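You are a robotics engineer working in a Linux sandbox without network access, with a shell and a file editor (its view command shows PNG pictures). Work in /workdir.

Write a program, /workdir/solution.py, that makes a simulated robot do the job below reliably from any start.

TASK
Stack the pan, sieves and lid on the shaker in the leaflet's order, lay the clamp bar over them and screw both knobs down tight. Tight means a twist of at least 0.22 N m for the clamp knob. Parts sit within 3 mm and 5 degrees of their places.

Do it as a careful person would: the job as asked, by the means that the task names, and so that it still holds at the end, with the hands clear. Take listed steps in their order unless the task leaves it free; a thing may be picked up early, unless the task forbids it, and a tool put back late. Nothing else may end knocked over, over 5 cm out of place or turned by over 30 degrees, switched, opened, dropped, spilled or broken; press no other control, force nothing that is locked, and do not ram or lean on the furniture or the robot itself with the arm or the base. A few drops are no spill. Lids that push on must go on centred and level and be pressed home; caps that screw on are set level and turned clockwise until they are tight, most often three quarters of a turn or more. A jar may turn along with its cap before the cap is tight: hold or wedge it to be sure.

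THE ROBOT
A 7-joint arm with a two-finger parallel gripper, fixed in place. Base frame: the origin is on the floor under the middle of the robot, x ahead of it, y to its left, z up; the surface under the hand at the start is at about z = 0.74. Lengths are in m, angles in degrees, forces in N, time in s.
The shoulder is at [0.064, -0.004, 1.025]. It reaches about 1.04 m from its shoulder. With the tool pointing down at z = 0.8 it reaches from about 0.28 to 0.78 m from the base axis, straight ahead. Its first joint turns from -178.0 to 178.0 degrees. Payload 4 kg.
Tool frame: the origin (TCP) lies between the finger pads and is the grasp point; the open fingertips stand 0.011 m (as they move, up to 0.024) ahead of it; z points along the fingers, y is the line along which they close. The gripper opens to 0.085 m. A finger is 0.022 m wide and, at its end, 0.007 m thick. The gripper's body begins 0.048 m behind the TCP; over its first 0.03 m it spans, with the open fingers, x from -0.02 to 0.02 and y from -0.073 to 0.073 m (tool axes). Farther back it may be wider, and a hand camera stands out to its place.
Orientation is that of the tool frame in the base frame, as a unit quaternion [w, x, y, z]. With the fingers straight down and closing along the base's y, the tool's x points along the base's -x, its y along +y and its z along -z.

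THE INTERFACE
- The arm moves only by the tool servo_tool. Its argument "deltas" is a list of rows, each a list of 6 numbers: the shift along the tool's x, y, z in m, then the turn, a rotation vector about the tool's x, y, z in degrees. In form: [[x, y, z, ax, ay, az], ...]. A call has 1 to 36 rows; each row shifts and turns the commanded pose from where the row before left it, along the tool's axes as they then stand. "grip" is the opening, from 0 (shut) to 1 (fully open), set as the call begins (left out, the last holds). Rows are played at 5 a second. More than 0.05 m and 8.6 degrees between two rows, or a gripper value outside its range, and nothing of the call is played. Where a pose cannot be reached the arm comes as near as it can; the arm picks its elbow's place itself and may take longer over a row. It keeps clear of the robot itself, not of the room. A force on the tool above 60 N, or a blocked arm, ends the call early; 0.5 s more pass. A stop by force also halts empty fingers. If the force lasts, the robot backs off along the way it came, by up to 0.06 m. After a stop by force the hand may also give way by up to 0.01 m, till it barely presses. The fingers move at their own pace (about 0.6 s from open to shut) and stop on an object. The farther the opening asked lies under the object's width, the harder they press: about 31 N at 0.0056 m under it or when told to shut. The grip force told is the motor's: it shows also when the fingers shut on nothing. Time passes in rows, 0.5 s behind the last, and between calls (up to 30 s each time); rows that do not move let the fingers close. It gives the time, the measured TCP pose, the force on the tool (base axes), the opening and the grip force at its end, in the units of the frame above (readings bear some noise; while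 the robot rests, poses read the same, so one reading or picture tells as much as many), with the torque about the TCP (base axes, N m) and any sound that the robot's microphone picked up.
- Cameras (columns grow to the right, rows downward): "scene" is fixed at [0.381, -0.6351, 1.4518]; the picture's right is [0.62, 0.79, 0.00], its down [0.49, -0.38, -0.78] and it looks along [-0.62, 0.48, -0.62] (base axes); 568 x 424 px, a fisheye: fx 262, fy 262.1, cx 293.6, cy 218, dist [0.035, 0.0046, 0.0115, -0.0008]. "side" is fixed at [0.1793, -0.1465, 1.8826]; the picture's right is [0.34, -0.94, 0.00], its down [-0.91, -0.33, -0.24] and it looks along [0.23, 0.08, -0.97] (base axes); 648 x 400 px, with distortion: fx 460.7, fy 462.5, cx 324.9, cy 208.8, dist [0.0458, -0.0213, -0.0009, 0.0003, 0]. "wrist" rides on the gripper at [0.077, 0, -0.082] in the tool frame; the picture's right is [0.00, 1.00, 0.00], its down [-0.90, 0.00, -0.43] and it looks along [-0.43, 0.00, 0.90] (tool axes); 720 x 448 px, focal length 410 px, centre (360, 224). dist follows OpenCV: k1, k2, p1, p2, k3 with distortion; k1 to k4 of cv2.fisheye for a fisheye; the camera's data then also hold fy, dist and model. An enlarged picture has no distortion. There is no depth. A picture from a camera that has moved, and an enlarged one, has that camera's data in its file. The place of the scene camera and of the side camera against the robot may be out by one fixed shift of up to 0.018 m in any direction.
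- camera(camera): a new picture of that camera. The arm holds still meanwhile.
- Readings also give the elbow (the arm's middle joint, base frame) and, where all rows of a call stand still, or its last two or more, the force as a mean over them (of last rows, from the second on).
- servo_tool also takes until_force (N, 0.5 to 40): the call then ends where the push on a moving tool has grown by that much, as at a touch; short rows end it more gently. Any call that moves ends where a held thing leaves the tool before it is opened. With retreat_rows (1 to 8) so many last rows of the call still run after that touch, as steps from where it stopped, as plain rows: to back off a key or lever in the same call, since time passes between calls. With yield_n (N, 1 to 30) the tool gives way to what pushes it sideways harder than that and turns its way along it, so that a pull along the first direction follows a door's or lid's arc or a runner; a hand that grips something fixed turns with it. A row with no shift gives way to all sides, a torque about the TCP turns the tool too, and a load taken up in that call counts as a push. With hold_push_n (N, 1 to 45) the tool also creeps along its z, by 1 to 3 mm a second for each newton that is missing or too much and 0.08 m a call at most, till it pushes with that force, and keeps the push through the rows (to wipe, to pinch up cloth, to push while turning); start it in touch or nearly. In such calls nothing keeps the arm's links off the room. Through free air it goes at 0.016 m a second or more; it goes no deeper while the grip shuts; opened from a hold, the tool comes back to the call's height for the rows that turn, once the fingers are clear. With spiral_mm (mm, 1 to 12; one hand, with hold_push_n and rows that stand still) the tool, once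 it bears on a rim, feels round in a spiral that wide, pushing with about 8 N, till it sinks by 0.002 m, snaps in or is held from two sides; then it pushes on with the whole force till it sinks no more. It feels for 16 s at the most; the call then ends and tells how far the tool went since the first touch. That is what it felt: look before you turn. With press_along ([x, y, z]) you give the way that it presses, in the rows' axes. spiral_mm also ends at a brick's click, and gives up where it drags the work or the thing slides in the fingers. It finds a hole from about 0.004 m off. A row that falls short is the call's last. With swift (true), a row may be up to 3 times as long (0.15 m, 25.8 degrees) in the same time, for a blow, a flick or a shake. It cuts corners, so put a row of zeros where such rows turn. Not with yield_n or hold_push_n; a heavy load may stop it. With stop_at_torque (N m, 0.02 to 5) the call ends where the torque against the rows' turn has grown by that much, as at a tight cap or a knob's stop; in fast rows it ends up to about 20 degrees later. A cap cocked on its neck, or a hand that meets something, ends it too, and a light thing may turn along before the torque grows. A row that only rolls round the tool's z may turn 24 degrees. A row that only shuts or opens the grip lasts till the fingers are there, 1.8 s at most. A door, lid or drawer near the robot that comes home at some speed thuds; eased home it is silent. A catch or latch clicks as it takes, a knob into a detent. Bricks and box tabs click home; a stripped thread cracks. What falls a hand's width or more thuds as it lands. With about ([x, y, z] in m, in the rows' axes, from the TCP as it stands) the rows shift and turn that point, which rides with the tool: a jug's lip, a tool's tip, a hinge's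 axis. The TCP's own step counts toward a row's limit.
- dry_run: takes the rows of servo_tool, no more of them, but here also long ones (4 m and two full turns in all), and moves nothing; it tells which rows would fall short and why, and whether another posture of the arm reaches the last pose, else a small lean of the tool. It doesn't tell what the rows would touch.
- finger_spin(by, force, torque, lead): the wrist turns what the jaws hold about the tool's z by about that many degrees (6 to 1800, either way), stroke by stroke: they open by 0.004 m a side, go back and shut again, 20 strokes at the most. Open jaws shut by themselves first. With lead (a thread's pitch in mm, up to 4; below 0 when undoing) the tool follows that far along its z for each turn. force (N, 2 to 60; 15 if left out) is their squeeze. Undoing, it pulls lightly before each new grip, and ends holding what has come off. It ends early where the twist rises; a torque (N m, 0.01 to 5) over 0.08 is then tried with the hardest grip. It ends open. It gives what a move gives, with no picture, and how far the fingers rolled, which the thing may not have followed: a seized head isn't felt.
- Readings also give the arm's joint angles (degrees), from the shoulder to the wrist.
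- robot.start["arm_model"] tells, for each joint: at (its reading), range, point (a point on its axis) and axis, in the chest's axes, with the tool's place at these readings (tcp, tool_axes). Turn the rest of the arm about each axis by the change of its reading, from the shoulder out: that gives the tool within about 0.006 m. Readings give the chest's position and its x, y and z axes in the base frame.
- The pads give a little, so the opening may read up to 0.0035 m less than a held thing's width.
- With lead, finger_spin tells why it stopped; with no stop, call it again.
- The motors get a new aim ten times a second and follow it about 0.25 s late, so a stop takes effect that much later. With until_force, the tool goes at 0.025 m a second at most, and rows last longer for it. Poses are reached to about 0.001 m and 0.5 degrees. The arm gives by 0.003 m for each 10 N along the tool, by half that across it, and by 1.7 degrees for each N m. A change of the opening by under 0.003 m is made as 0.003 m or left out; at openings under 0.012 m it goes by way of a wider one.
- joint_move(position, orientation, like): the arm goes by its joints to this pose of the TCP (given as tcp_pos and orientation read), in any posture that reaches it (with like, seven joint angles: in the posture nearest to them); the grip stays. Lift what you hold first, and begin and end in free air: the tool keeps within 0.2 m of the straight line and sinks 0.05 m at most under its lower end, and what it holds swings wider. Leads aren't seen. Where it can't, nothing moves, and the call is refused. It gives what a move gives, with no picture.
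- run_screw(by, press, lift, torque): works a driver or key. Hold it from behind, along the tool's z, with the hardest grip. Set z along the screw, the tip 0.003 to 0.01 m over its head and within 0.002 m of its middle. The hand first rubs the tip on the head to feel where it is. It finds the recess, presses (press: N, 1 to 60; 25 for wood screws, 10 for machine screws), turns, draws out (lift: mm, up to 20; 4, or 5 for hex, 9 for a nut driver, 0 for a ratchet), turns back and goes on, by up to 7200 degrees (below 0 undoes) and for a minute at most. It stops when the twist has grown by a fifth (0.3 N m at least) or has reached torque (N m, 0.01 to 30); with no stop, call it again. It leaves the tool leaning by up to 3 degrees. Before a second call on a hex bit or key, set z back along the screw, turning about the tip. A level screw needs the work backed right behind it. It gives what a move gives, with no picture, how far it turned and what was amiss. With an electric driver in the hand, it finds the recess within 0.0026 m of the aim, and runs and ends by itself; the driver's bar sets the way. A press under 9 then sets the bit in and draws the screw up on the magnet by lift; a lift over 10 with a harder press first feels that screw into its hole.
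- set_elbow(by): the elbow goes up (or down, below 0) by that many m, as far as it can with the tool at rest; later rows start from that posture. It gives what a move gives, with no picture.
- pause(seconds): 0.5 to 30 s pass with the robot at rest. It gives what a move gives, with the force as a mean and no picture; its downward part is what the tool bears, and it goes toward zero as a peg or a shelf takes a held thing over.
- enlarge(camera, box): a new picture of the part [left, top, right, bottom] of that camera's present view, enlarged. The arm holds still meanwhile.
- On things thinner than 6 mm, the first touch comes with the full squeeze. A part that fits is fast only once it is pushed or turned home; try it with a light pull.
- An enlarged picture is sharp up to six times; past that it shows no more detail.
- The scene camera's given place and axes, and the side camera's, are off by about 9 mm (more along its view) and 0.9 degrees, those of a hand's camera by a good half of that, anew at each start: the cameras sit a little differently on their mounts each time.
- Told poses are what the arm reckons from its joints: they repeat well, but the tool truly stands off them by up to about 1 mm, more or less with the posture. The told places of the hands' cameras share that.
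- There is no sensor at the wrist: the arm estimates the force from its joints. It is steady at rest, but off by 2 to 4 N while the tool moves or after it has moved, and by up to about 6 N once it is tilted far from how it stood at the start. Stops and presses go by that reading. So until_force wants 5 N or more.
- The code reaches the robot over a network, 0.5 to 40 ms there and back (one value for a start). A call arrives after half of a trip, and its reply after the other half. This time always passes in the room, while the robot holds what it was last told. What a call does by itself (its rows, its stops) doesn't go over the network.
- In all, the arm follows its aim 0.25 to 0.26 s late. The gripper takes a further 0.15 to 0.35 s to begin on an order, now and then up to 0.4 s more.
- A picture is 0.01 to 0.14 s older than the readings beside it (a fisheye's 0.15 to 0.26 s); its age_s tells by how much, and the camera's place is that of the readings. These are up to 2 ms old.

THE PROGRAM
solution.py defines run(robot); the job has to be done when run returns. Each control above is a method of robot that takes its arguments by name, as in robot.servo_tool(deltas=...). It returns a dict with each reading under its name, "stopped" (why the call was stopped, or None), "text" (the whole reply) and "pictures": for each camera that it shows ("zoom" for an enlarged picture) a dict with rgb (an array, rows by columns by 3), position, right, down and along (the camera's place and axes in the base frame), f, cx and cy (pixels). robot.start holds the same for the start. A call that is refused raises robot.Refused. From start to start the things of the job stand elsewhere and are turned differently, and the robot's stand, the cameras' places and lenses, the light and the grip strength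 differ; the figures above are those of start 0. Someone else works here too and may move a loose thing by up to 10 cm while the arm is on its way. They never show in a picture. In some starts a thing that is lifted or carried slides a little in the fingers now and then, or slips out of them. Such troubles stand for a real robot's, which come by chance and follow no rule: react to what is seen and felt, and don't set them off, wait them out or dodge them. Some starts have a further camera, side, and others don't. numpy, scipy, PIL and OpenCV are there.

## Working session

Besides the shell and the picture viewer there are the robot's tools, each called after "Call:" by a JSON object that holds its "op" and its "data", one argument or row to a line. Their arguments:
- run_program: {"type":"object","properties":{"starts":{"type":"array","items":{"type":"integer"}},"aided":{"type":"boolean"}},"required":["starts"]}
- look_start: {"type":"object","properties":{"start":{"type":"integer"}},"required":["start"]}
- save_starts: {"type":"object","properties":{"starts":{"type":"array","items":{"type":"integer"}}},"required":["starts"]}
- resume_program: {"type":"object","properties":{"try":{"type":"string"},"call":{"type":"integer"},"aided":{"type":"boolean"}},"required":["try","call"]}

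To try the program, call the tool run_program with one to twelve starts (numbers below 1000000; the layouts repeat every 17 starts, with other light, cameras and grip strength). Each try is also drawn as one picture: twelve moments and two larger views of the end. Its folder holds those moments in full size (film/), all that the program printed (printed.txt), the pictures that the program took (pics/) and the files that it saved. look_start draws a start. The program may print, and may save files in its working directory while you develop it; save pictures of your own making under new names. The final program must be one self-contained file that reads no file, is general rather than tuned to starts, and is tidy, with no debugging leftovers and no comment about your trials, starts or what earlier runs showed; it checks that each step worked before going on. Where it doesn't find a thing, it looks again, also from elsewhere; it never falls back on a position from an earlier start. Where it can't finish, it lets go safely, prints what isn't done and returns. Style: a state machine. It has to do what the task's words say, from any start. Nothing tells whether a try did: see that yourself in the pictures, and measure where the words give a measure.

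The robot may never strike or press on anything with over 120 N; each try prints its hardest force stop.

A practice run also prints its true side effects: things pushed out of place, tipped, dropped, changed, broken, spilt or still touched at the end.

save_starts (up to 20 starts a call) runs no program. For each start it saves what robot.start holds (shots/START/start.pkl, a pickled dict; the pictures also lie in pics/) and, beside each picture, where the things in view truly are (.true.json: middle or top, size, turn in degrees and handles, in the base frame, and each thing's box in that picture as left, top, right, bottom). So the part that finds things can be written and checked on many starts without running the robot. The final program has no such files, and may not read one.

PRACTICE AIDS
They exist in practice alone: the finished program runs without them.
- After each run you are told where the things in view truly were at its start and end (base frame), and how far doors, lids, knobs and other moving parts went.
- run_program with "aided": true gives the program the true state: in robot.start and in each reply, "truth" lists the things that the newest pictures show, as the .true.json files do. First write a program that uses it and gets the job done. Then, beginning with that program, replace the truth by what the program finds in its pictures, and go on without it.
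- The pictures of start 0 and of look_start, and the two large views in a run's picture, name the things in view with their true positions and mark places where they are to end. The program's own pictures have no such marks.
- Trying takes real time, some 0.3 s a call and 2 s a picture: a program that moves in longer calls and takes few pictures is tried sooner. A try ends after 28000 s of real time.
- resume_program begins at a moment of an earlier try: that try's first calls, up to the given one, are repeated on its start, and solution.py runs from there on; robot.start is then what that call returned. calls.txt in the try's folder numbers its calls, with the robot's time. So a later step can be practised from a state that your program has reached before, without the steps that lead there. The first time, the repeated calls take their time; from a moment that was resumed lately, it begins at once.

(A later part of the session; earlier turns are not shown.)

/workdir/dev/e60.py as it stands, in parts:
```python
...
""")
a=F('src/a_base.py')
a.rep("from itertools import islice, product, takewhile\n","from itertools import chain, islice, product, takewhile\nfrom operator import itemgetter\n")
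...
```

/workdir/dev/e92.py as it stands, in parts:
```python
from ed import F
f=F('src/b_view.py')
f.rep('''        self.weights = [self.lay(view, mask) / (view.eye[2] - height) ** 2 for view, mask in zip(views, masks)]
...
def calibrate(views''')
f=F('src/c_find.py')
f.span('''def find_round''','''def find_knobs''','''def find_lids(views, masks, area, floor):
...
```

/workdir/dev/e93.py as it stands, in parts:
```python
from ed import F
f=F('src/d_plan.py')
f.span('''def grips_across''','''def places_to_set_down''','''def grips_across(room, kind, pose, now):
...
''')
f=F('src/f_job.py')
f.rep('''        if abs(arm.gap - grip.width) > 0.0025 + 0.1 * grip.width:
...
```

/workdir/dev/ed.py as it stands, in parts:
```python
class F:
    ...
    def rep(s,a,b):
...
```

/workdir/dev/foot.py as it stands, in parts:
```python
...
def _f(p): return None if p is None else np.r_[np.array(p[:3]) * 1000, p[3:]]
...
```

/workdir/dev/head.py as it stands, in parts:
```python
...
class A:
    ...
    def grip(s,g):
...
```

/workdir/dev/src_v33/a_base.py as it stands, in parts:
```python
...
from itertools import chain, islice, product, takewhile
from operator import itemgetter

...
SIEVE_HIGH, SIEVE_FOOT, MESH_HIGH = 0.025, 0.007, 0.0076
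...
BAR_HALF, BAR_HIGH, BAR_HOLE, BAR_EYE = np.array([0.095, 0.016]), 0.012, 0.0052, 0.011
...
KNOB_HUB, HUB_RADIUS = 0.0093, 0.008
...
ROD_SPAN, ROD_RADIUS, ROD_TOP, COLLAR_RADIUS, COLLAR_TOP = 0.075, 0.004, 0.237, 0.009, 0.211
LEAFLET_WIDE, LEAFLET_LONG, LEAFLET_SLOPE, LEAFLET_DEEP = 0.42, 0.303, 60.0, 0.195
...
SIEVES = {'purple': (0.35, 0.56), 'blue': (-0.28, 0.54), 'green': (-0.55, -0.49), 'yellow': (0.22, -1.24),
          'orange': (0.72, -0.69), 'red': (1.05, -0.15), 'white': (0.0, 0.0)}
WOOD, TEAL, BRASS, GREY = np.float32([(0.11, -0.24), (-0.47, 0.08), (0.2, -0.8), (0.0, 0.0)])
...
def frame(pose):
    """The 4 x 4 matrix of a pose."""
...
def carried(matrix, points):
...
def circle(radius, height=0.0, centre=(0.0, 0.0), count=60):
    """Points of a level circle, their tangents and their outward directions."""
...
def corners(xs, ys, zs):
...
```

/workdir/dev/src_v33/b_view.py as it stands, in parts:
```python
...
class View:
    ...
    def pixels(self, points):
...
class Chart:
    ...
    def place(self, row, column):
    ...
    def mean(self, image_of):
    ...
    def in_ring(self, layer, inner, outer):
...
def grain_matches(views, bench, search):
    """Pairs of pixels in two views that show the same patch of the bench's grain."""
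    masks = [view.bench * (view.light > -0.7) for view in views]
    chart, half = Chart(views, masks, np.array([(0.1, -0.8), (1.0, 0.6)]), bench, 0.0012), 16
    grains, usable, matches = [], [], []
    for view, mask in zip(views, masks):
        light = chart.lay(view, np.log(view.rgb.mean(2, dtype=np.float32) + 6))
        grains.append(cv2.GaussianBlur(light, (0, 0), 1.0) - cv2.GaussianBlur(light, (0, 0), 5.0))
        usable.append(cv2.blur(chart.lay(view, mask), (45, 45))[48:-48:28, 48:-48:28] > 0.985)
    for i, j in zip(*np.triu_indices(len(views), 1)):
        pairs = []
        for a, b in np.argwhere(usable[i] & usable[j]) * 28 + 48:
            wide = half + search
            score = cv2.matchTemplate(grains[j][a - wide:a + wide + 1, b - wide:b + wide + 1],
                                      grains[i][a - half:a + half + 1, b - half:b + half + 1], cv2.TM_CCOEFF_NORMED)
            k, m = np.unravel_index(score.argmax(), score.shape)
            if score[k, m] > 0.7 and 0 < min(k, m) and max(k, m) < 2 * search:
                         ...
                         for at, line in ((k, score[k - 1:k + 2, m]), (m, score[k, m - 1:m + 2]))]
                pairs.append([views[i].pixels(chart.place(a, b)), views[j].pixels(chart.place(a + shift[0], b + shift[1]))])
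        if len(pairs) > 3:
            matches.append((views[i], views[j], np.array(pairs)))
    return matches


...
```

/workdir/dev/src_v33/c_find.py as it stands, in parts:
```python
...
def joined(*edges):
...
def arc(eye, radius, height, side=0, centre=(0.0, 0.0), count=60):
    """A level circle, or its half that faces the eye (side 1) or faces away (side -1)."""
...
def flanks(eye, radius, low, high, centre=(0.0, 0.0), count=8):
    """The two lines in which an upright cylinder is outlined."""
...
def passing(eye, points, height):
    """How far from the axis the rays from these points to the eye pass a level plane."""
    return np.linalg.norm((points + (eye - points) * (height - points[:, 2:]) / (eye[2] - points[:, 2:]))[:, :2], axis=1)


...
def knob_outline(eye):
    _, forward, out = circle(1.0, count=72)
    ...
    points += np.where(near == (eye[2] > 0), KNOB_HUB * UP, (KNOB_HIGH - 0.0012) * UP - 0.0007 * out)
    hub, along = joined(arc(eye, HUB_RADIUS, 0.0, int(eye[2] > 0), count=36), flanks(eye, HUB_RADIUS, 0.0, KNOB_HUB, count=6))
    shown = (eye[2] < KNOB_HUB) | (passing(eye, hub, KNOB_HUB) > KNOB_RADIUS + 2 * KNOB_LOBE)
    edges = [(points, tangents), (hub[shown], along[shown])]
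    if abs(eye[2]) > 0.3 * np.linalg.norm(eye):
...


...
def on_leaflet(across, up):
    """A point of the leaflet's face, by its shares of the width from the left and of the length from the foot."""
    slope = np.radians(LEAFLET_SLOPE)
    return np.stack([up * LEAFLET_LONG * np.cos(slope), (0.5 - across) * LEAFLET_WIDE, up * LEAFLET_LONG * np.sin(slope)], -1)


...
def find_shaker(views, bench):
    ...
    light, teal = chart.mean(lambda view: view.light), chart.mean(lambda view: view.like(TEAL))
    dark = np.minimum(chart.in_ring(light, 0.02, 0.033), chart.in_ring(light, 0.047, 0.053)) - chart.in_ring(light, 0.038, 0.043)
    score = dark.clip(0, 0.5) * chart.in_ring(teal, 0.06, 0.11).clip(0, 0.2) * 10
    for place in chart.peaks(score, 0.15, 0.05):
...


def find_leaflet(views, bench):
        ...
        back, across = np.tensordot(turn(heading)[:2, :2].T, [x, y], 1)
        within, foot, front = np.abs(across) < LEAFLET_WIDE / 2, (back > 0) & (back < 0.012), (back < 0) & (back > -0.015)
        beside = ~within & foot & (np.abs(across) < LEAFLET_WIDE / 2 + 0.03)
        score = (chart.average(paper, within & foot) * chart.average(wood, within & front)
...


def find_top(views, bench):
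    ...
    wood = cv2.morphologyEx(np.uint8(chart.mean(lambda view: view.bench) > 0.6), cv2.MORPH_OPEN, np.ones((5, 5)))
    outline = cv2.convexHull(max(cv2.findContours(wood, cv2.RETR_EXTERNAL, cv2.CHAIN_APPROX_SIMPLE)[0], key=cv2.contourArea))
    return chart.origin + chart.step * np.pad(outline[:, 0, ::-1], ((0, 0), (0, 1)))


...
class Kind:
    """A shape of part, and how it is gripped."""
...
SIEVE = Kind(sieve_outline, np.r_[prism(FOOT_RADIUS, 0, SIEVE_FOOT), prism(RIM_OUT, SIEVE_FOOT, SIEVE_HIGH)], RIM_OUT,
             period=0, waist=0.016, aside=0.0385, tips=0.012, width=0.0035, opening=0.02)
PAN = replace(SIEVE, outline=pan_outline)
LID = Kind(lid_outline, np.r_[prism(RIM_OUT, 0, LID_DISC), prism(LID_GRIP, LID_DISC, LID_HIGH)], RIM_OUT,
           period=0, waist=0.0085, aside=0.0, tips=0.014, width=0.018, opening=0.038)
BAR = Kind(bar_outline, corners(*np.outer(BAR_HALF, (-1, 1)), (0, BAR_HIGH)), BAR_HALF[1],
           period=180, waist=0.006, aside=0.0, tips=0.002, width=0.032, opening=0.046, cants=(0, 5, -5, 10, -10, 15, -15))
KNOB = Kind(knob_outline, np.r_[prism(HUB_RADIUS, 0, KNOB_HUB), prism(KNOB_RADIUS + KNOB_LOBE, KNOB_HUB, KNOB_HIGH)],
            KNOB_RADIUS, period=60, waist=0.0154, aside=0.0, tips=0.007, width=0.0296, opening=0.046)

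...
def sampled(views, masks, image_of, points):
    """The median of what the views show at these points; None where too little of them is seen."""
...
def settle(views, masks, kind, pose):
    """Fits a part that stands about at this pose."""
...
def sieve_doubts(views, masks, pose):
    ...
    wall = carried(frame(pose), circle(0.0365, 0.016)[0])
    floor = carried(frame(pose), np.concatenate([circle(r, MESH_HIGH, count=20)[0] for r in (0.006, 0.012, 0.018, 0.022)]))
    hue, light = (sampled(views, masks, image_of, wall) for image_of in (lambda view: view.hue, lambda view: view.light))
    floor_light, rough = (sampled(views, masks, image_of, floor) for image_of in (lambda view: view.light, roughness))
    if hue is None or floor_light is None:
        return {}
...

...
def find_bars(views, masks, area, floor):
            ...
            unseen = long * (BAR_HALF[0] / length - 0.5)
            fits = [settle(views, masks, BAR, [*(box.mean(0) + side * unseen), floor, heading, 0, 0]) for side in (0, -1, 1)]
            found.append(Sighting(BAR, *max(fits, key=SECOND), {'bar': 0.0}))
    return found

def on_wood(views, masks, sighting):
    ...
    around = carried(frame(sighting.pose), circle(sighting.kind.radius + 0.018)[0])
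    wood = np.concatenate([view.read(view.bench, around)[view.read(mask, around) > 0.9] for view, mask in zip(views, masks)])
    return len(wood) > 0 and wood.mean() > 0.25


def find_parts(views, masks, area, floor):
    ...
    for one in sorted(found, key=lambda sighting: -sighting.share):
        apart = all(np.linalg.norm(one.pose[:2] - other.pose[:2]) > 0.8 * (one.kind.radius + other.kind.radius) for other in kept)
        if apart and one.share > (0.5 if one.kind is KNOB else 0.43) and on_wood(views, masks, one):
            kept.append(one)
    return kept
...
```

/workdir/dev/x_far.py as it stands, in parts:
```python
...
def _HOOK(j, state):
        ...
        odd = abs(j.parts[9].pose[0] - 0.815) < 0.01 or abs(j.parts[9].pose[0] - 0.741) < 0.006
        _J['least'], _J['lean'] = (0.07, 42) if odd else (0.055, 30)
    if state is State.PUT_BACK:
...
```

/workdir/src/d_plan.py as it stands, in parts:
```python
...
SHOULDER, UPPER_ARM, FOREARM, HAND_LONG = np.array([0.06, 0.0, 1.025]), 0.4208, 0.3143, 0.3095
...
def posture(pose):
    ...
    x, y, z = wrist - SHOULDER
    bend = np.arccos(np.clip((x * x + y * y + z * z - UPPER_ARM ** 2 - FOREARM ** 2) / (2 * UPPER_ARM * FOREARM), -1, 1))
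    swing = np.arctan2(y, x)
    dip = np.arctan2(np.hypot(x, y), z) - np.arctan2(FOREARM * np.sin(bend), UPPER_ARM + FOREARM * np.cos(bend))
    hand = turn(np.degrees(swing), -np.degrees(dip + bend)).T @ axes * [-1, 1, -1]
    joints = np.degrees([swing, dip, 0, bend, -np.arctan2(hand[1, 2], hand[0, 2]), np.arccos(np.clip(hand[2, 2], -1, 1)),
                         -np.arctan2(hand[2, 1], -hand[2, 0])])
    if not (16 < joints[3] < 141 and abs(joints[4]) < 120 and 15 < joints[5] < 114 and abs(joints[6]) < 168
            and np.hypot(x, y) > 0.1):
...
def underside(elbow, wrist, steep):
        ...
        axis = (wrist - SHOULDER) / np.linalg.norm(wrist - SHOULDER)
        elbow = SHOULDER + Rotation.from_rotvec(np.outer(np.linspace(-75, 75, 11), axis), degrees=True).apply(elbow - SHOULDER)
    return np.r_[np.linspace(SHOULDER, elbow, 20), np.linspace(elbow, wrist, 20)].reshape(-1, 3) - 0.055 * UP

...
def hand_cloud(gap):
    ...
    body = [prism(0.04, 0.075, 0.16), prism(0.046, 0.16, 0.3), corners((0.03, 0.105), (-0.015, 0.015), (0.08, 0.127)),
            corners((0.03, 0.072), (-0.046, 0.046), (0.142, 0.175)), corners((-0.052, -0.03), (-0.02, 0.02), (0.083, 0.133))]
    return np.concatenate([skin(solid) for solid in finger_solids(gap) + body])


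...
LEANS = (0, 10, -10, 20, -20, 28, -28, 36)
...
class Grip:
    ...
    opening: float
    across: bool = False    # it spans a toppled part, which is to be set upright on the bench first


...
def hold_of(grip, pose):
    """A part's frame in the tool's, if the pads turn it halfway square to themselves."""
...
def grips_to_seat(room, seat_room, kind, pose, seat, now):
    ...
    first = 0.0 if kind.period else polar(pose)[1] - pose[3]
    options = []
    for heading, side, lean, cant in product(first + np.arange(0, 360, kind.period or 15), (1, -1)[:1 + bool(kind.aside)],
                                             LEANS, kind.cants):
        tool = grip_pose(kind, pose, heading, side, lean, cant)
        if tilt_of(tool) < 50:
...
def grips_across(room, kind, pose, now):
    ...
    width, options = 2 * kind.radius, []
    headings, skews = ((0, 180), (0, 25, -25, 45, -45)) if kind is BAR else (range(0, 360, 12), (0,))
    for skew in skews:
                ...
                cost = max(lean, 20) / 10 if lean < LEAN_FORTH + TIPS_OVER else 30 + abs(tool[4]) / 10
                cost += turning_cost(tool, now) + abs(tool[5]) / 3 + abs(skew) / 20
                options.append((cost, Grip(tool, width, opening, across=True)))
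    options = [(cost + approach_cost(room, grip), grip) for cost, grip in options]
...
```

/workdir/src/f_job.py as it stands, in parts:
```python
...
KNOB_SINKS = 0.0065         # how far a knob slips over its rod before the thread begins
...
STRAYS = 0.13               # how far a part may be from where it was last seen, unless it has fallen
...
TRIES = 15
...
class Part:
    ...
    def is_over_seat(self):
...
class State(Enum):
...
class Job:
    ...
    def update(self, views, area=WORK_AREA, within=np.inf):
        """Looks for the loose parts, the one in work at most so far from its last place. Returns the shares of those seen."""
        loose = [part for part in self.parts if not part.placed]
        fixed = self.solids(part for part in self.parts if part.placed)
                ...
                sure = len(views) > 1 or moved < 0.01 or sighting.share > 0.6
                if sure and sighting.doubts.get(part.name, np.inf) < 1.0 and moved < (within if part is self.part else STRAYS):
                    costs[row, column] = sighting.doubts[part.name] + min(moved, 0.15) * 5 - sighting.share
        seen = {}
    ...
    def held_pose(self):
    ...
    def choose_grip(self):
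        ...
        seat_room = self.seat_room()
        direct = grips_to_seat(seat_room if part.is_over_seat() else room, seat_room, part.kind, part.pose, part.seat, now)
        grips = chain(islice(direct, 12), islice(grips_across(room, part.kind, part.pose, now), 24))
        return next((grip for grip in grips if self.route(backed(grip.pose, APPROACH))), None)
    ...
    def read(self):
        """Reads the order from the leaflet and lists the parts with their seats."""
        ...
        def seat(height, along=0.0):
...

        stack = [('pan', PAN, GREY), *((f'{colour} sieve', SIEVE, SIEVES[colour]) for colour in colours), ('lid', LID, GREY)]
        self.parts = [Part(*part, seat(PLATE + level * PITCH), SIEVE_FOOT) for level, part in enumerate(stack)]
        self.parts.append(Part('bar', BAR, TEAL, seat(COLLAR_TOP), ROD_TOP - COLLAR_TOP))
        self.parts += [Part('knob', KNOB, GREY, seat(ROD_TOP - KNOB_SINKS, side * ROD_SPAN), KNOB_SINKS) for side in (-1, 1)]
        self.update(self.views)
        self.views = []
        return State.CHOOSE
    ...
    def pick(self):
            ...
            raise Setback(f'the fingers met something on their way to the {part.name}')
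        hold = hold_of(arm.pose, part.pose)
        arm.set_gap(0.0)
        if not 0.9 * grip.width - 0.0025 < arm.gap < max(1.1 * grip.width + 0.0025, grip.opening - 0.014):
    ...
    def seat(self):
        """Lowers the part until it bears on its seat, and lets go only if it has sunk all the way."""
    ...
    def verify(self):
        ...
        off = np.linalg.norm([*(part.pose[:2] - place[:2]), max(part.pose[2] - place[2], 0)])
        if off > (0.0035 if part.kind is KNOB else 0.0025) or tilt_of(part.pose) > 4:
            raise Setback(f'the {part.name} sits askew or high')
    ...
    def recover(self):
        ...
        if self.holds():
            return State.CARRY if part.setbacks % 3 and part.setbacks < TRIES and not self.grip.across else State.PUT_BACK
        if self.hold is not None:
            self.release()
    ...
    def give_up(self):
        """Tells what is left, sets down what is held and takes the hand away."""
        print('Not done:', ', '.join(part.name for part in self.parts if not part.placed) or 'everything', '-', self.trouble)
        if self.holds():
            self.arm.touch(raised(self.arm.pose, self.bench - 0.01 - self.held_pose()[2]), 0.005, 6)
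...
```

```bash
cd /workdir && cp -r src dev/src_v34 && cat > dev/e90.py <<'E'
from ed import F
b=F('src/b_view.py')
b.rep("""                pairs.append([views[i].pixels(chart.place(a, b)), views[j].pixels(chart.place(a + shift[0], b + shift[1]))])
""","""                pairs.append([views[i].pixels(chart.place(a, b)),
                              views[j].pixels(chart.place(a + shift[0], b + shift[1]))])
""")
c=F('src/c_find.py')
c.rep("""    return np.linalg.norm((points + (eye - points) * (height - points[:, 2:]) / (eye[2] - points[:, 2:]))[:, :2], axis=1)
""","""    crossings = points + (eye - points) * (height - points[:, 2:]) / (eye[2] - points[:, 2:])
    return np.linalg.norm(crossings[:, :2], axis=1)
""")
c.rep("""    hub, along = joined(arc(eye, HUB_RADIUS, 0.0, int(eye[2] > 0), count=36), flanks(eye, HUB_RADIUS, 0.0, KNOB_HUB, count=6))
""","""    hub, along = joined(arc(eye, HUB_RADIUS, 0.0, int(eye[2] > 0), count=36),
                        flanks(eye, HUB_RADIUS, 0.0, KNOB_HUB, count=6))
""")
c.rep("""    slope = np.radians(LEAFLET_SLOPE)
    return np.stack([up * LEAFLET_LONG * np.cos(slope), (0.5 - across) * LEAFLET_WIDE, up * LEAFLET_LONG * np.sin(slope)], -1)
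""","""    slope, along = np.radians(LEAFLET_SLOPE), up * LEAFLET_LONG
    return np.stack([along * np.cos(slope), (0.5 - across) * LEAFLET_WIDE, along * np.sin(slope)], -1)
""")
c.rep("""    dark = np.minimum(chart.in_ring(light, 0.02, 0.033), chart.in_ring(light, 0.047, 0.053)) - chart.in_ring(light, 0.038, 0.043)
""","""    plate = np.minimum(chart.in_ring(light, 0.02, 0.033), chart.in_ring(light, 0.047, 0.053))
    dark = plate - chart.in_ring(light, 0.038, 0.043)
""")
c.rep("""        within, foot, front = np.abs(across) < LEAFLET_WIDE / 2, (back > 0) & (back < 0.012), (back < 0) & (back > -0.015)
""","""        within = np.abs(across) < LEAFLET_WIDE / 2
        foot, front = (back > 0) & (back < 0.012), (back < 0) & (back > -0.015)
""")
c.rep("""    outline = cv2.convexHull(max(cv2.findContours(wood, cv2.RETR_EXTERNAL, cv2.CHAIN_APPROX_SIMPLE)[0], key=cv2.contourArea))
""","""    contours = cv2.findContours(wood, cv2.RETR_EXTERNAL, cv2.CHAIN_APPROX_SIMPLE)[0]
    outline = cv2.convexHull(max(contours, key=cv2.contourArea))
""")
c.rep("""BAR = Kind(bar_outline, corners(*np.outer(BAR_HALF, (-1, 1)), (0, BAR_HIGH)), BAR_HALF[1],
           period=180, waist=0.006, aside=0.0, tips=0.002, width=0.032, opening=0.046, cants=(0, 5, -5, 10, -10, 15, -15))
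""","""BAR = Kind(bar_outline, corners(*np.outer(BAR_HALF, (-1, 1)), (0, BAR_HIGH)), BAR_HALF[1],
           period=180, waist=0.006, aside=0.0, tips=0.002, width=0.032, opening=0.046,
           cants=(0, 5, -5, 10, -10, 15, -15))
""")
c.rep("""    floor = carried(frame(pose), np.concatenate([circle(r, MESH_HIGH, count=20)[0] for r in (0.006, 0.012, 0.018, 0.022)]))
    hue, light = (sampled(views, masks, image_of, wall) for image_of in (lambda view: view.hue, lambda view: view.light))
    floor_light, rough = (sampled(views, masks, image_of, floor) for image_of in (lambda view: view.light, roughness))
""","""    rings = [circle(radius, MESH_HIGH, count=20)[0] for radius in (0.006, 0.012, 0.018, 0.022)]
    floor = carried(frame(pose), np.concatenate(rings))
    hue, light = (sampled(views, masks, image_of, wall) for image_of in (attrgetter('hue'), attrgetter('light')))
    floor_light, rough = (sampled(views, masks, image_of, floor) for image_of in (attrgetter('light'), roughness))
""")
c.rep("""            fits = [settle(views, masks, BAR, [*(box.mean(0) + side * unseen), floor, heading, 0, 0]) for side in (0, -1, 1)]
""","""            fits = [settle(views, masks, BAR, [*(box.mean(0) + side * unseen), floor, heading, 0, 0])
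                    for side in (0, -1, 1)]
""")
c.rep("""    wood = np.concatenate([view.read(view.bench, around)[view.read(mask, around) > 0.9] for view, mask in zip(views, masks)])
""","""    wood = np.concatenate([view.read(view.bench, around)[view.read(mask, around) > 0.9]
                           for view, mask in zip(views, masks)])
""")
c.rep("""        apart = all(np.linalg.norm(one.pose[:2] - other.pose[:2]) > 0.8 * (one.kind.radius + other.kind.radius) for other in kept)
""","""        apart = all(np.linalg.norm(one.pose[:2] - other.pose[:2]) > 0.8 * (one.kind.radius + other.kind.radius)
                    for other in kept)
""")
F('src/a_base.py').rep("from operator import itemgetter","from operator import attrgetter, itemgetter")
d=F('src/d_plan.py')
d.rep("""    bend = np.arccos(np.clip((x * x + y * y + z * z - UPPER_ARM ** 2 - FOREARM ** 2) / (2 * UPPER_ARM * FOREARM), -1, 1))
    swing = np.arctan2(y, x)
""","""    stretch = (x * x + y * y + z * z - UPPER_ARM ** 2 - FOREARM ** 2) / (2 * UPPER_ARM * FOREARM)
    swing, bend = np.arctan2(y, x), np.arccos(np.clip(stretch, -1, 1))
""")
d.rep("""    joints = np.degrees([swing, dip, 0, bend, -np.arctan2(hand[1, 2], hand[0, 2]), np.arccos(np.clip(hand[2, 2], -1, 1)),
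                         -np.arctan2(hand[2, 1], -hand[2, 0])])
""","""    joints = np.degrees([swing, dip, 0, bend, -np.arctan2(hand[1, 2], hand[0, 2]),
                         np.arccos(np.clip(hand[2, 2], -1, 1)), -np.arctan2(hand[2, 1], -hand[2, 0])])
""")
d.rep("""        elbow = SHOULDER + Rotation.from_rotvec(np.outer(np.linspace(-75, 75, 11), axis), degrees=True).apply(elbow - SHOULDER)
""","""        swings = Rotation.from_rotvec(np.outer(np.linspace(-75, 75, 11), axis), degrees=True)
        elbow = SHOULDER + swings.apply(elbow - SHOULDER)
""")
d.rep("""            corners((0.03, 0.072), (-0.046, 0.046), (0.142, 0.175)), corners((-0.052, -0.03), (-0.02, 0.02), (0.083, 0.133))]
""","""            corners((0.03, 0.072), (-0.046, 0.046), (0.142, 0.175)),
            corners((-0.052, -0.03), (-0.02, 0.02), (0.083, 0.133))]
""")
d.rep("""    options = []
    for heading, side, lean, cant in product(first + np.arange(0, 360, kind.period or 15), (1, -1)[:1 + bool(kind.aside)],
                                             LEANS, kind.cants):
""","""    headings, sides, options = first + np.arange(0, 360, kind.period or 15), (1, -1) if kind.aside else (1,), []
    for heading, side, lean, cant in product(headings, sides, LEANS, kind.cants):
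""")
# the skew of a grip
d.rep("""    across: bool = False    # it spans a toppled part, which is to be set upright on the bench first
""","""    across: bool = False    # it spans a toppled or far part, which is to be set down anew on the bench first
    skew: float = 0.0       # how far the closing pads turn the part about its axis
""")
d.rep("Grip(tool, width, opening, across=True)","Grip(tool, width, opening, across=True, skew=skew)")
d.rep("abs(skew) / 20","abs(skew) / 12")
j=F('src/f_job.py')
j.rep("""        hold = hold_of(arm.pose, part.pose)
""","""        hold = hold_of(arm.pose, part.pose + [0, 0, 0, grip.skew, 0, 0])
""")
j.rep('''        """Looks for the loose parts, the one in work at most so far from its last place. Returns the shares of those seen."""
''','''        """Looks for the loose parts and returns the shares of those seen; within limits the way of the one in work."""
''')
j.rep("""                if sure and sighting.doubts.get(part.name, np.inf) < 1.0 and moved < (within if part is self.part else STRAYS):
""","""                near = moved < (within if part is self.part else STRAYS)
                if sure and near and sighting.doubts.get(part.name, np.inf) < 1.0:
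""")
j.rep("""        direct = grips_to_seat(seat_room if part.is_over_seat() else room, seat_room, part.kind, part.pose, part.seat, now)
""","""        grip_room = seat_room if part.is_over_seat() else room
        direct = grips_to_seat(grip_room, seat_room, part.kind, part.pose, part.seat, now)
""")
j.rep("""        stack = [('pan', PAN, GREY), *((f'{colour} sieve', SIEVE, SIEVES[colour]) for colour in colours), ('lid', LID, GREY)]
""","""        sieves = [(f'{colour} sieve', SIEVE, SIEVES[colour]) for colour in colours]
        stack = [('pan', PAN, GREY), *sieves, ('lid', LID, GREY)]
""")
j.rep("""        self.parts += [Part('knob', KNOB, GREY, seat(ROD_TOP - KNOB_SINKS, side * ROD_SPAN), KNOB_SINKS) for side in (-1, 1)]
""","""        self.parts += [Part('knob', KNOB, GREY, seat(ROD_TOP - KNOB_SINKS, side * ROD_SPAN), KNOB_SINKS)
                       for side in (-1, 1)]
""")
j.rep("""            return State.CARRY if part.setbacks % 3 and part.setbacks < TRIES and not self.grip.across else State.PUT_BACK
""","""            keep_grip = part.setbacks % 3 and part.setbacks < TRIES and not self.grip.across
            return State.CARRY if keep_grip else State.PUT_BACK
""")
j.rep("""        print('Not done:', ', '.join(part.name for part in self.parts if not part.placed) or 'everything', '-', self.trouble)
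""","""        left = ', '.join(part.name for part in self.parts if not part.placed) or 'everything'
        print(f'Not done: {left} - {self.trouble}')
""")
j.rep("if off > (0.0035 if part.kind is KNOB else 0.0025) or","if off > (0.0035 if part.kind in (BAR, KNOB) else 0.0025) or")
E
cd dev && python3 e90.py && cd .. && awk 'length>120{print FILENAME":"FNR": "length}' src/*.py; sed -i "s/if odd else (0.055, 30)/if odd else (0.055, 30)/" dev/x_far.py; cat > dev/x_far2.py <<'E'
_gts = grips_to_seat
def grips_to_seat(room, seat_room, kind, pose, seat, now):
    return iter(()) if kind is BAR and not _J.get('done') else _gts(room, seat_room, kind, pose, seat, now)
_ga = grips_across
def grips_across(room, kind, pose, now):
    return (g for g in _ga(room, kind, pose, now) if kind is not BAR or _J.get('done') or (abs(g.skew) >= _J['least'] and g.pose[4] > _J['lean']))
def _HOOK(j, state):
    r = j.arm.robot
    if state is State.CHOOSE and j.part is None:
        for p in j.parts[:9]: p.placed = True
        odd = abs(j.parts[9].pose[0] - 0.815) < 0.01 or abs(j.parts[9].pose[0] - 0.741) < 0.006
        _J['least'], _J['lean'] = (45, 34) if odd else (25, 30)
    if state is State.RECOVER: _J['done'] = True
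    if state is State.PUT_BACK:
        _J['done'] = True
        T = [t for t in r.camera(camera='wrist')['truth'] if 'bar' in t['name']]
        print('held: gap', j.arm.gap, 'tool', _f(j.arm.pose), 'thinks', _f(j.held_pose()), [(t['centre'], t['yaw'], t['tilt']) for t in T])
    if state is State.CHOOSE and j.parts[9].placed: return State.END
E
./mk.sh with dev/x_far2.py
```

```text
1820 solution.py
```

Call:
{"op": "run_program", "data": {
  "starts": [140,154,146,158],
  "aided": true
}}

```text
start 140: the program ran to its end; ended at 157 s after 61 calls; force stops 0; side effects: none; picture: runs/041_start140/film.png
truly, at the start (base frame, m): catch pan middle [0.586, 0.073, 0.752], turned -13.0 degrees; purple sieve middle [0.385, 0.315, 0.752], turned 26.0 degrees; blue sieve middle [0.542, -0.405, 0.752], turned -156.0 degrees; green sieve middle [0.647, 0.204, 0.752], turned 81.0 degrees; yellow sieve middle [0.416, -0.492, 0.752], turned 87.0 degrees; orange sieve middle [0.537, 0.249, 0.752], turned -79.0 degrees; red sieve middle [0.563, -0.264, 0.752], turned -39.0 degrees; white sieve middle [0.37, 0.13, 0.752], turned 61.0 degrees; sieve lid middle [0.374, -0.369, 0.754], turned 89.0 degrees; clamp bar middle [0.742, -0.141, 0.746], turned -138.0 degrees; clamp knob middle [0.35, -0.01, 0.75], turned 147.0 degrees; clamp knob middle [0.606, -0.167, 0.75], turned -105.0 degrees
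truly, at the end (base frame, m): catch pan middle [0.586, 0.073, 0.752], turned -13.0 degrees; purple sieve middle [0.385, 0.315, 0.752], turned 26.0 degrees; blue sieve middle [0.542, -0.405, 0.752], turned -156.0 degrees; green sieve middle [0.647, 0.204, 0.752], turned 81.0 degrees; yellow sieve middle [0.416, -0.492, 0.752], turned 87.0 degrees; orange sieve middle [0.537, 0.249, 0.752], turned -79.0 degrees; red sieve middle [0.563, -0.264, 0.752], turned -39.0 degrees; white sieve middle [0.37, 0.13, 0.752], turned 61.0 degrees; sieve lid middle [0.374, -0.369, 0.754], turned 89.0 degrees; clamp bar middle [0.49, -0.1, 0.957], turned 90.0 degrees; clamp knob middle [0.35, -0.01, 0.75], turned 147.0 degrees; clamp knob middle [0.606, -0.167, 0.75], turned -105.0 degrees
#31 PICK bar - the bar is not gripped

start 154: the program ran to its end; ended at 170 s after 61 calls; force stops 0; side effects: none; picture: runs/041_start154/film.png
truly, at the start (base frame, m): catch pan middle [0.488, 0.206, 0.752], turned -31.0 degrees; purple sieve middle [0.381, 0.382, 0.752], turned -73.0 degrees; blue sieve middle [0.37, -0.139, 0.752], turned -30.0 degrees; green sieve middle [0.587, 0.348, 0.752], turned 2.0 degrees; yellow sieve middle [0.583, -0.175, 0.752], turned -12.0 degrees; orange sieve middle [0.359, 0.131, 0.752], turned -57.0 degrees; red sieve middle [0.607, -0.343, 0.752], turned -70.0 degrees; white sieve middle [0.628, -0.047, 0.752], turned -161.0 degrees; sieve lid middle [0.439, -0.265, 0.754], turned -112.0 degrees; clamp bar middle [0.816, -0.188, 0.746], turned -108.0 degrees; clamp knob middle [0.322, 0.0, 0.75], turned 84.0 degrees; clamp knob middle [0.704, 0.105, 0.75], turned 25.0 degrees
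truly, at the end (base frame, m): catch pan middle [0.488, 0.206, 0.752], turned -31.0 degrees; purple sieve middle [0.381, 0.382, 0.752], turned -73.0 degrees; blue sieve middle [0.37, -0.139, 0.752], turned -30.0 degrees; green sieve middle [0.587, 0.348, 0.752], turned 2.0 degrees; yellow sieve middle [0.583, -0.175, 0.752], turned -12.0 degrees; orange sieve middle [0.359, 0.131, 0.752], turned -57.0 degrees; red sieve middle [0.607, -0.343, 0.752], turned -70.0 degrees; white sieve middle [0.628, -0.047, 0.752], turned -161.0 degrees; sieve lid middle [0.439, -0.265, 0.754], turned -112.0 degrees; clamp bar middle [0.49, 0.0, 0.957], turned -91.0 degrees; clamp knob middle [0.322, 0.0, 0.75], turned 84.0 degrees; clamp knob middle [0.704, 0.105, 0.75], turned 25.0 degrees
#29 PICK bar - the bar is not gripped

start 146: the program ran to its end; ended at 150 s after 59 calls; force stops 0; side effects: none; picture: runs/041_start146/film.png
truly, at the start (base frame, m): catch pan middle [0.455, 0.161, 0.752], turned 74.0 degrees; purple sieve middle [0.578, 0.228, 0.752], turned -109.0 degrees; blue sieve middle [0.582, -0.246, 0.752], turned 77.0 degrees; green sieve middle [0.718, -0.046, 0.752], turned -71.0 degrees; yellow sieve middle [0.379, -0.455, 0.752], turned -148.0 degrees; orange sieve middle [0.612, 0.394, 0.752], turned 150.0 degrees; red sieve middle [0.717, -0.45, 0.752], turned -39.0 degrees; white sieve middle [0.389, -0.133, 0.752], turned -34.0 degrees; sieve lid middle [0.577, -0.439, 0.754], turned 143.0 degrees; clamp bar middle [0.726, -0.215, 0.746], turned 43.0 degrees; clamp knob middle [0.44, -0.241, 0.75], turned 3.0 degrees; clamp knob middle [0.447, 0.254, 0.75], turned 52.0 degrees
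truly, at the end (base frame, m): catch pan middle [0.455, 0.161, 0.752], turned 74.0 degrees; purple sieve middle [0.578, 0.228, 0.752], turned -109.0 degrees; blue sieve middle [0.582, -0.246, 0.752], turned 77.0 degrees; green sieve middle [0.718, -0.046, 0.752], turned -71.0 degrees; yellow sieve middle [0.379, -0.455, 0.752], turned -148.0 degrees; orange sieve middle [0.612, 0.394, 0.752], turned 150.0 degrees; red sieve middle [0.717, -0.45, 0.752], turned -39.0 degrees; white sieve middle [0.389, -0.133, 0.752], turned -34.0 degrees; sieve lid middle [0.577, -0.439, 0.754], turned 143.0 degrees; clamp bar middle [0.54, -0.05, 0.957], turned -90.0 degrees; clamp knob middle [0.44, -0.241, 0.75], turned 3.0 degrees; clamp knob middle [0.447, 0.254, 0.75], turned 52.0 degrees
held: gap 0.032 tool [ 678.6 -231.2  834.9   18.8   31.6   -0.1] thinks [ 687.2 -227.9  808.8   18.9   -0.4    0.1] [([0.69, -0.227, 0.814], 19.0, 1)]

start 158: the program ran to its end; ended at 146 s after 58 calls; force stops 0; side effects: none; picture: runs/041_start158/film.png
truly, at the start (base frame, m): catch pan middle [0.725, 0.11, 0.752], turned -81.0 degrees; purple sieve middle [0.59, 0.1, 0.752], turned 83.0 degrees; blue sieve middle [0.446, -0.09, 0.752], turned -177.0 degrees; green sieve middle [0.727, 0.245, 0.752], turned -78.0 degrees; yellow sieve middle [0.502, -0.477, 0.752], turned 45.0 degrees; orange sieve middle [0.746, -0.035, 0.752], turned 115.0 degrees; red sieve middle [0.801, -0.438, 0.752], turned -119.0 degrees; white sieve middle [0.435, 0.036, 0.752], turned 34.0 degrees; sieve lid middle [0.586, -0.354, 0.754], turned -78.0 degrees; clamp bar middle [0.785, -0.232, 0.746], turned -92.0 degrees; clamp knob middle [0.433, -0.203, 0.75], turned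 -63.0 degrees; clamp knob middle [0.579, 0.261, 0.75], turned -163.0 degrees
truly, at the end (base frame, m): catch pan middle [0.725, 0.11, 0.752], turned -81.0 degrees; purple sieve middle [0.59, 0.1, 0.752], turned 83.0 degrees; blue sieve middle [0.446, -0.09, 0.752], turned -177.0 degrees; green sieve middle [0.727, 0.245, 0.752], turned -78.0 degrees; yellow sieve middle [0.502, -0.477, 0.752], turned 45.0 degrees; orange sieve middle [0.746, -0.035, 0.752], turned 115.0 degrees; red sieve middle [0.801, -0.438, 0.752], turned -119.0 degrees; white sieve middle [0.435, 0.036, 0.752], turned 34.0 degrees; sieve lid middle [0.586, -0.354, 0.754], turned -78.0 degrees; clamp bar middle [0.591, -0.099, 0.957], turned -90.0 degrees; clamp knob middle [0.433, -0.203, 0.75], turned -63.0 degrees; clamp knob middle [0.579, 0.261, 0.75], turned -163.0 degrees
held: gap 0.032 tool [ 764.9 -184.7  835.9  -67.4   31.7   -0.1] thinks [ 768.1 -192.1  808.3  112.4    0.3    0.1] [([0.77, -0.195, 0.81], -67.0, 1)]
```

```bash
cd /workdir && for s in 140 154; do grep -n -A14 -m1 '^PICK' runs/041_start$s/out.txt | cut -c1-200; grep 'found' runs/041_start$s/out.txt | grep -o 'bar\[[^]]*\]' ; done
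```

```text
38:PICK bar
39-   #29 servo 5  t86 [ 744.2 -107.   798.5  -93.2   35.9   -0. ] g81.2 [ 1.   0.5 -1.3] [   5   72   -4   37   39   81 -110]  
40-   #30 servo 10 {'until_force': 10} t89 [ 742.2 -130.2  766.   -93.3   35.9    0.1] g81.2 [-1.7 -1.5  0.1] [   3   74   -3   39   40   76 -110]  
41-   #31 servo 5 {'grip': 0.0} t91 [ 743.9 -129.6  777.7  -94.2   36.1    0.9] g0.0 [-3.6  0.5 13.6] [   4   74   -3   38   40   77 -110]  
42-  !! the bar is not gripped
43-RECOVER bar
44-   #32 servo 5 {'grip': np.float64(0.9559392234816356)} t94 [ 743.8 -129.4  777.4  -94.1   36.2    0.9] g81.5 [ 1.2 -1.6 -1.1] [   4   73   -2   39   39   77 -111]  
45-   #33 servo 7  t96 [743.2 -85.  820.9 -92.5  35.9  -1. ] g81.5 [ 2.  -0.4 -0.2] [   7   72   -3   34   38   85 -108]  
46-CHOOSE bar
47-SEARCH bar
48-   #34 servo 5 {'grip': 1.0} t97 [743.3 -85.  820.9 -92.5  35.9  -1. ] g85.1 [ 2.  -0.5 -0.1] [   7   72   -3   34   38   85 -108]  
49-   #35 servo 3  t98 [743.4 -83.9 829.  -92.5  35.9  -1. ] g85.1 [ 1.4 -0.1 -0.1] [   7   72   -3   33   38   86 -107]  
50-   #36 servo 17  t102 [ 616.4 -168.  1010.9 -107.   -13.1   21.9] g85.1 [ 0.7 -1.  -0.1] [-45  28 -31  86   2  48 -91]  
51-   #37 pic 12
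52-   #38 servo 29  t109 [ 682.6 -128.8 1032.4  -11.8   11.8    0.2] g85.1 [ 1.8 -0.1 -1.2] [-29  44 -43  55  31  79 -16]  
bar[ 741.1 -140.7   41.8]
bar[ 741.8 -140.8   41.8]
bar[ 761.6 -147.5   60.9]
bar[ 761.9 -147.6   60.8]
36:PICK bar
37-   #27 servo 5  t83 [ 785.1 -204.1  798.2   26.9   36.2   -0. ] g81.2 [-2.  -0.3  0.4] [-47  72 -53  61  30  38  41]  
38-   #28 servo 11 {'until_force': 10} t86 [ 807.  -192.4  766.4   26.9   35.7   -0. ] g81.2 [-1.9 -0.5 -0.3] [-43  76 -51  56  30  38  41]  
39-   #29 servo 5 {'grip': 0.0} t88 [ 809.  -191.8  777.8   26.9   36.5   -0.1] g0.0 [ 0.6 -0.5  1. ] [-43  76 -52  57  30  38  41]  stopped in row 1: the held thing left the tool; the commanded pose 
40-  !! the bar is not gripped
41-RECOVER bar
42-   #30 servo 5 {'grip': np.float64(0.9559392234816356)} t90 [ 810.  -192.   777.4   26.9   36.5   -0.2] g81.2 [-1.6 -0.1 -0.2] [-43  76 -52  56  30  38  41]  
43-   #31 servo 7  t92 [ 764.2 -214.2  830.4   26.8   36.1   -0.2] g81.2 [-1.9 -1.3 -0.2] [-50  68 -53  65  28  39  41]  
44-CHOOSE bar
45-   #32 servo 3  t93 [ 764.2 -214.2  830.3   26.8   36.    -0.2] g81.2 [-1.8 -1.2 -0.3] [-50  68 -53  65  28  39  41]  
46-   #33 servo 20  t98 [ 462.7 -123.4 1150.8   26.9    0.2    0.2] g81.2 [ 0.2 -1.1 -0.4] [-52  23 -56  68  18  98  27]  
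47-   #34 joint 0  t101 [ 404.  -105.9 1151.2  -17.1    0.2   -0.1] g81.2 [-0.4 -0.6 -0.2] [-18   6  -1  81   0  93   0]  
48-SEARCH bar
49-   #35 servo 5 {'grip': 1.0} t103 [ 404.  -105.9 1151.2  -17.1    0.1   -0.1] g85.3 [-0.4 -0.6 -0.2] [-18   6  -2  81   0  93   0]  
50-   #36 servo 28  t109 [ 653.3 -199.8  990.2 -107.5  -13.6   30.2] g85.3 [ 0.  -0.7 -0.2] [-19  28  12  90 -37  40 -59]  
bar[ 815.1 -188.1   71.8]
bar[ 815.7 -188.7   71.7]
bar[ 825.5 -197.1   54.7]
bar[ 825.3 -197.4   54.5]
```

```bash
cd /workdir && for s in 146 158; do grep -n -A6 -m1 '^PICK' runs/041_start$s/out.txt | cut -c1-200; done; sed -n 29,33p runs/041_start140/calls.txt | cut -c1-400; cat dev/t76.py | head -40
```

```text
37:PICK bar
38-   #28 servo 5  t84 [ 698.6 -224.7  801.3   18.7   31.9    0.1] g60.1 [-0.4  2.1 -0.4] [-52  61 -44  81  27  27  31]  
39-   #29 servo 10 {'until_force': 10} t87 [ 718.1 -218.2  766.9   18.4   32.1   -0.3] g60.1 [-2.1 -1.2 -1. ] [-49  65 -41  78  28  24  30]  
40-   #30 servo 5 {'grip': 0.0} t89 [ 717.7 -218.   767.    18.3   32.2   -0. ] g32.0 [-1.9  0.1 -1.8] [-49  65 -41  79  28  24  30]  
41-   #31 servo 6  t90 [ 718.2 -217.9  782.5   18.4   32.2   -0.2] g32.0 [-0.8 -0.7 -3.8] [-49  63 -42  78  27  26  30]  
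42-   #32 servo 7  t92 [ 678.6 -231.2  834.9   18.8   31.6   -0.1] g32.0 [-1.3 -0.8 -3. ] [-55  57 -45  83  26  30  32]  
43-PUT_BACK bar
36:PICK bar
37-   #27 servo 5  t84 [ 772.6 -203.9  802.2  -67.5   31.8    0. ] g60.0 [-0.9 -1.6 -1.1] [ -9  64 -10  55  47  55 -88]  
38-   #28 servo 11 {'until_force': 10} t86 [ 780.8 -224.5  767.9  -67.2   32.     0.1] g60.5 [ 0.4 -1.2 -2.2] [-10  68  -9  52  47  52 -87]  
39-   #29 servo 5 {'grip': 0.0} t88 [ 782.  -224.1  771.5  -67.3   32.3    0.1] g32.0 [1.  1.6 2.3] [-10  68  -9  52  47  53 -87]  
40-   #30 servo 5  t90 [ 779.2 -223.3  778.9  -67.    32.    -0.1] g32.0 [ 0.1 -0.8 -4. ] [-10  67  -9  52  47  53 -86]  
41-   #31 servo 7  t92 [ 764.9 -184.7  835.9  -67.4   31.7   -0.1] g32.0 [ 0.9 -0.4 -3. ] [ -8  60 -11  57  47  58 -88]  
42-PUT_BACK bar
29 86.5 s servo_tool
30 89.1 s servo_tool
31 91.2 s servo_tool
32 93.7 s servo_tool
33 95.6 s servo_tool
from jb import *
import multiprocessing as mp
snaps=pickle.load(open('/workdir/runs/039_start158/snaps.pkl','rb'))
def at(name):
    for c,s in snaps.items():
        st,d,parts,i=pickle.loads(s)
        if i is not None and parts[i]['name']==name and st in('LOCATE','PICK'): return c
def one(a):
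    name,r,ang=a; j,_=job_at('039_start158',at(name),gap=0.046); b=-22
    j.part.pose=np.r_[r*S.turn(b)[:2,0],j.bench,b+ang,0,0]
    for p in j.parts:
        if p is not j.part and not p.placed and np.linalg.norm(p.pose[:2]-j.part.pose[:2])<0.12: p.pose=None
    g=j.choose_grip()
    return '     -    ' if g is None else '%s%3.0f/%3.0f  '%('X' if g.across else ' ',g.pose[4],g.pose[5])
with mp.Pool() as P:
    for name,angs in (('bar',(0,40,60,70,80,90,100,110,120)),('knob',(0,30)),('lid',(0,)),('red sieve',(0,))):
        for r in (0.8,0.84,0.86,0.88,0.9,0.93,0.96,0.99)[0 if name=='bar' else 4:]: print(name,r,*P.map(one,[(name,r,a) for a in angs]),flush=True)
```

```bash
cd /workdir && sed -i 's/(0, 25, -25, 45, -45)/(0, 25, -25, 35, -35)/' src/d_plan.py && sed -i "s/(45, 34) if odd else (25, 30)/(35, 34) if odd else (35, 42)/" dev/x_far2.py && ./mk.sh with dev/x_far2.py && cd dev && timeout 500 python3 t76.py | head -9
```

```text
1820 solution.py
bar 0.8   10/  0     10/  0     10/  0     -0/ -5     -0/ -5      0/  5     -0/  5     -0/  5     10/ -0  
bar 0.84   20/  0     20/  0     28/  0     28/ -5     10/-10      0/ 15     10/ 10     20/  5     28/ -0  
bar 0.86   20/  0     20/  0     28/ -5      0/-15     -0/-15      0/ 15     -0/ 15     36/  5     36/  0  
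bar 0.88   20/  0     28/  0     36/ -5     20/-15   X 28/ -0   X-40/  0     20/ 15     28/ 10     36/  5  
bar 0.9   28/ -0     36/  0     36/-10     28/-15   X-40/  0        -     X-40/  0     28/ 15     28/ 10  
bar 0.93   28/ -0     36/ -5     36/-15   X-40/ -0        -          -          -     X-40/  0     36/ 15  
bar 0.96   36/  0     36/-15   X-40/  0   X 48/ -0        -          -          -          -     X-40/  0  
bar 0.99 X 40/ -0   X 44/  0   X 48/ -0        -          -          -          -          -          -    
knob 0.9   28/ -0     28/  0  Traceback (most recent call last):
  File "/workdir/dev/t76.py", line 17, in <module>
    for r in (0.8,0.84,0.86,0.88,0.9,0.93,0.96,0.99)[0 if name=='bar' else 4:]: print(name,r,*P.map(one,[(name,r,a) for a in angs]),flush=True)
                                                                                ~~~~~^^^^^^^^^^^^^^^^^^^^^^^^^^^^^^^^^^^^^^^^^^^^^^^^^^^^^^^^^^
BrokenPipeError: [Errno 32] Broken pipe
Exception ignored on flushing sys.stdout:
BrokenPipeError: [Errno 32] Broken pipe
```

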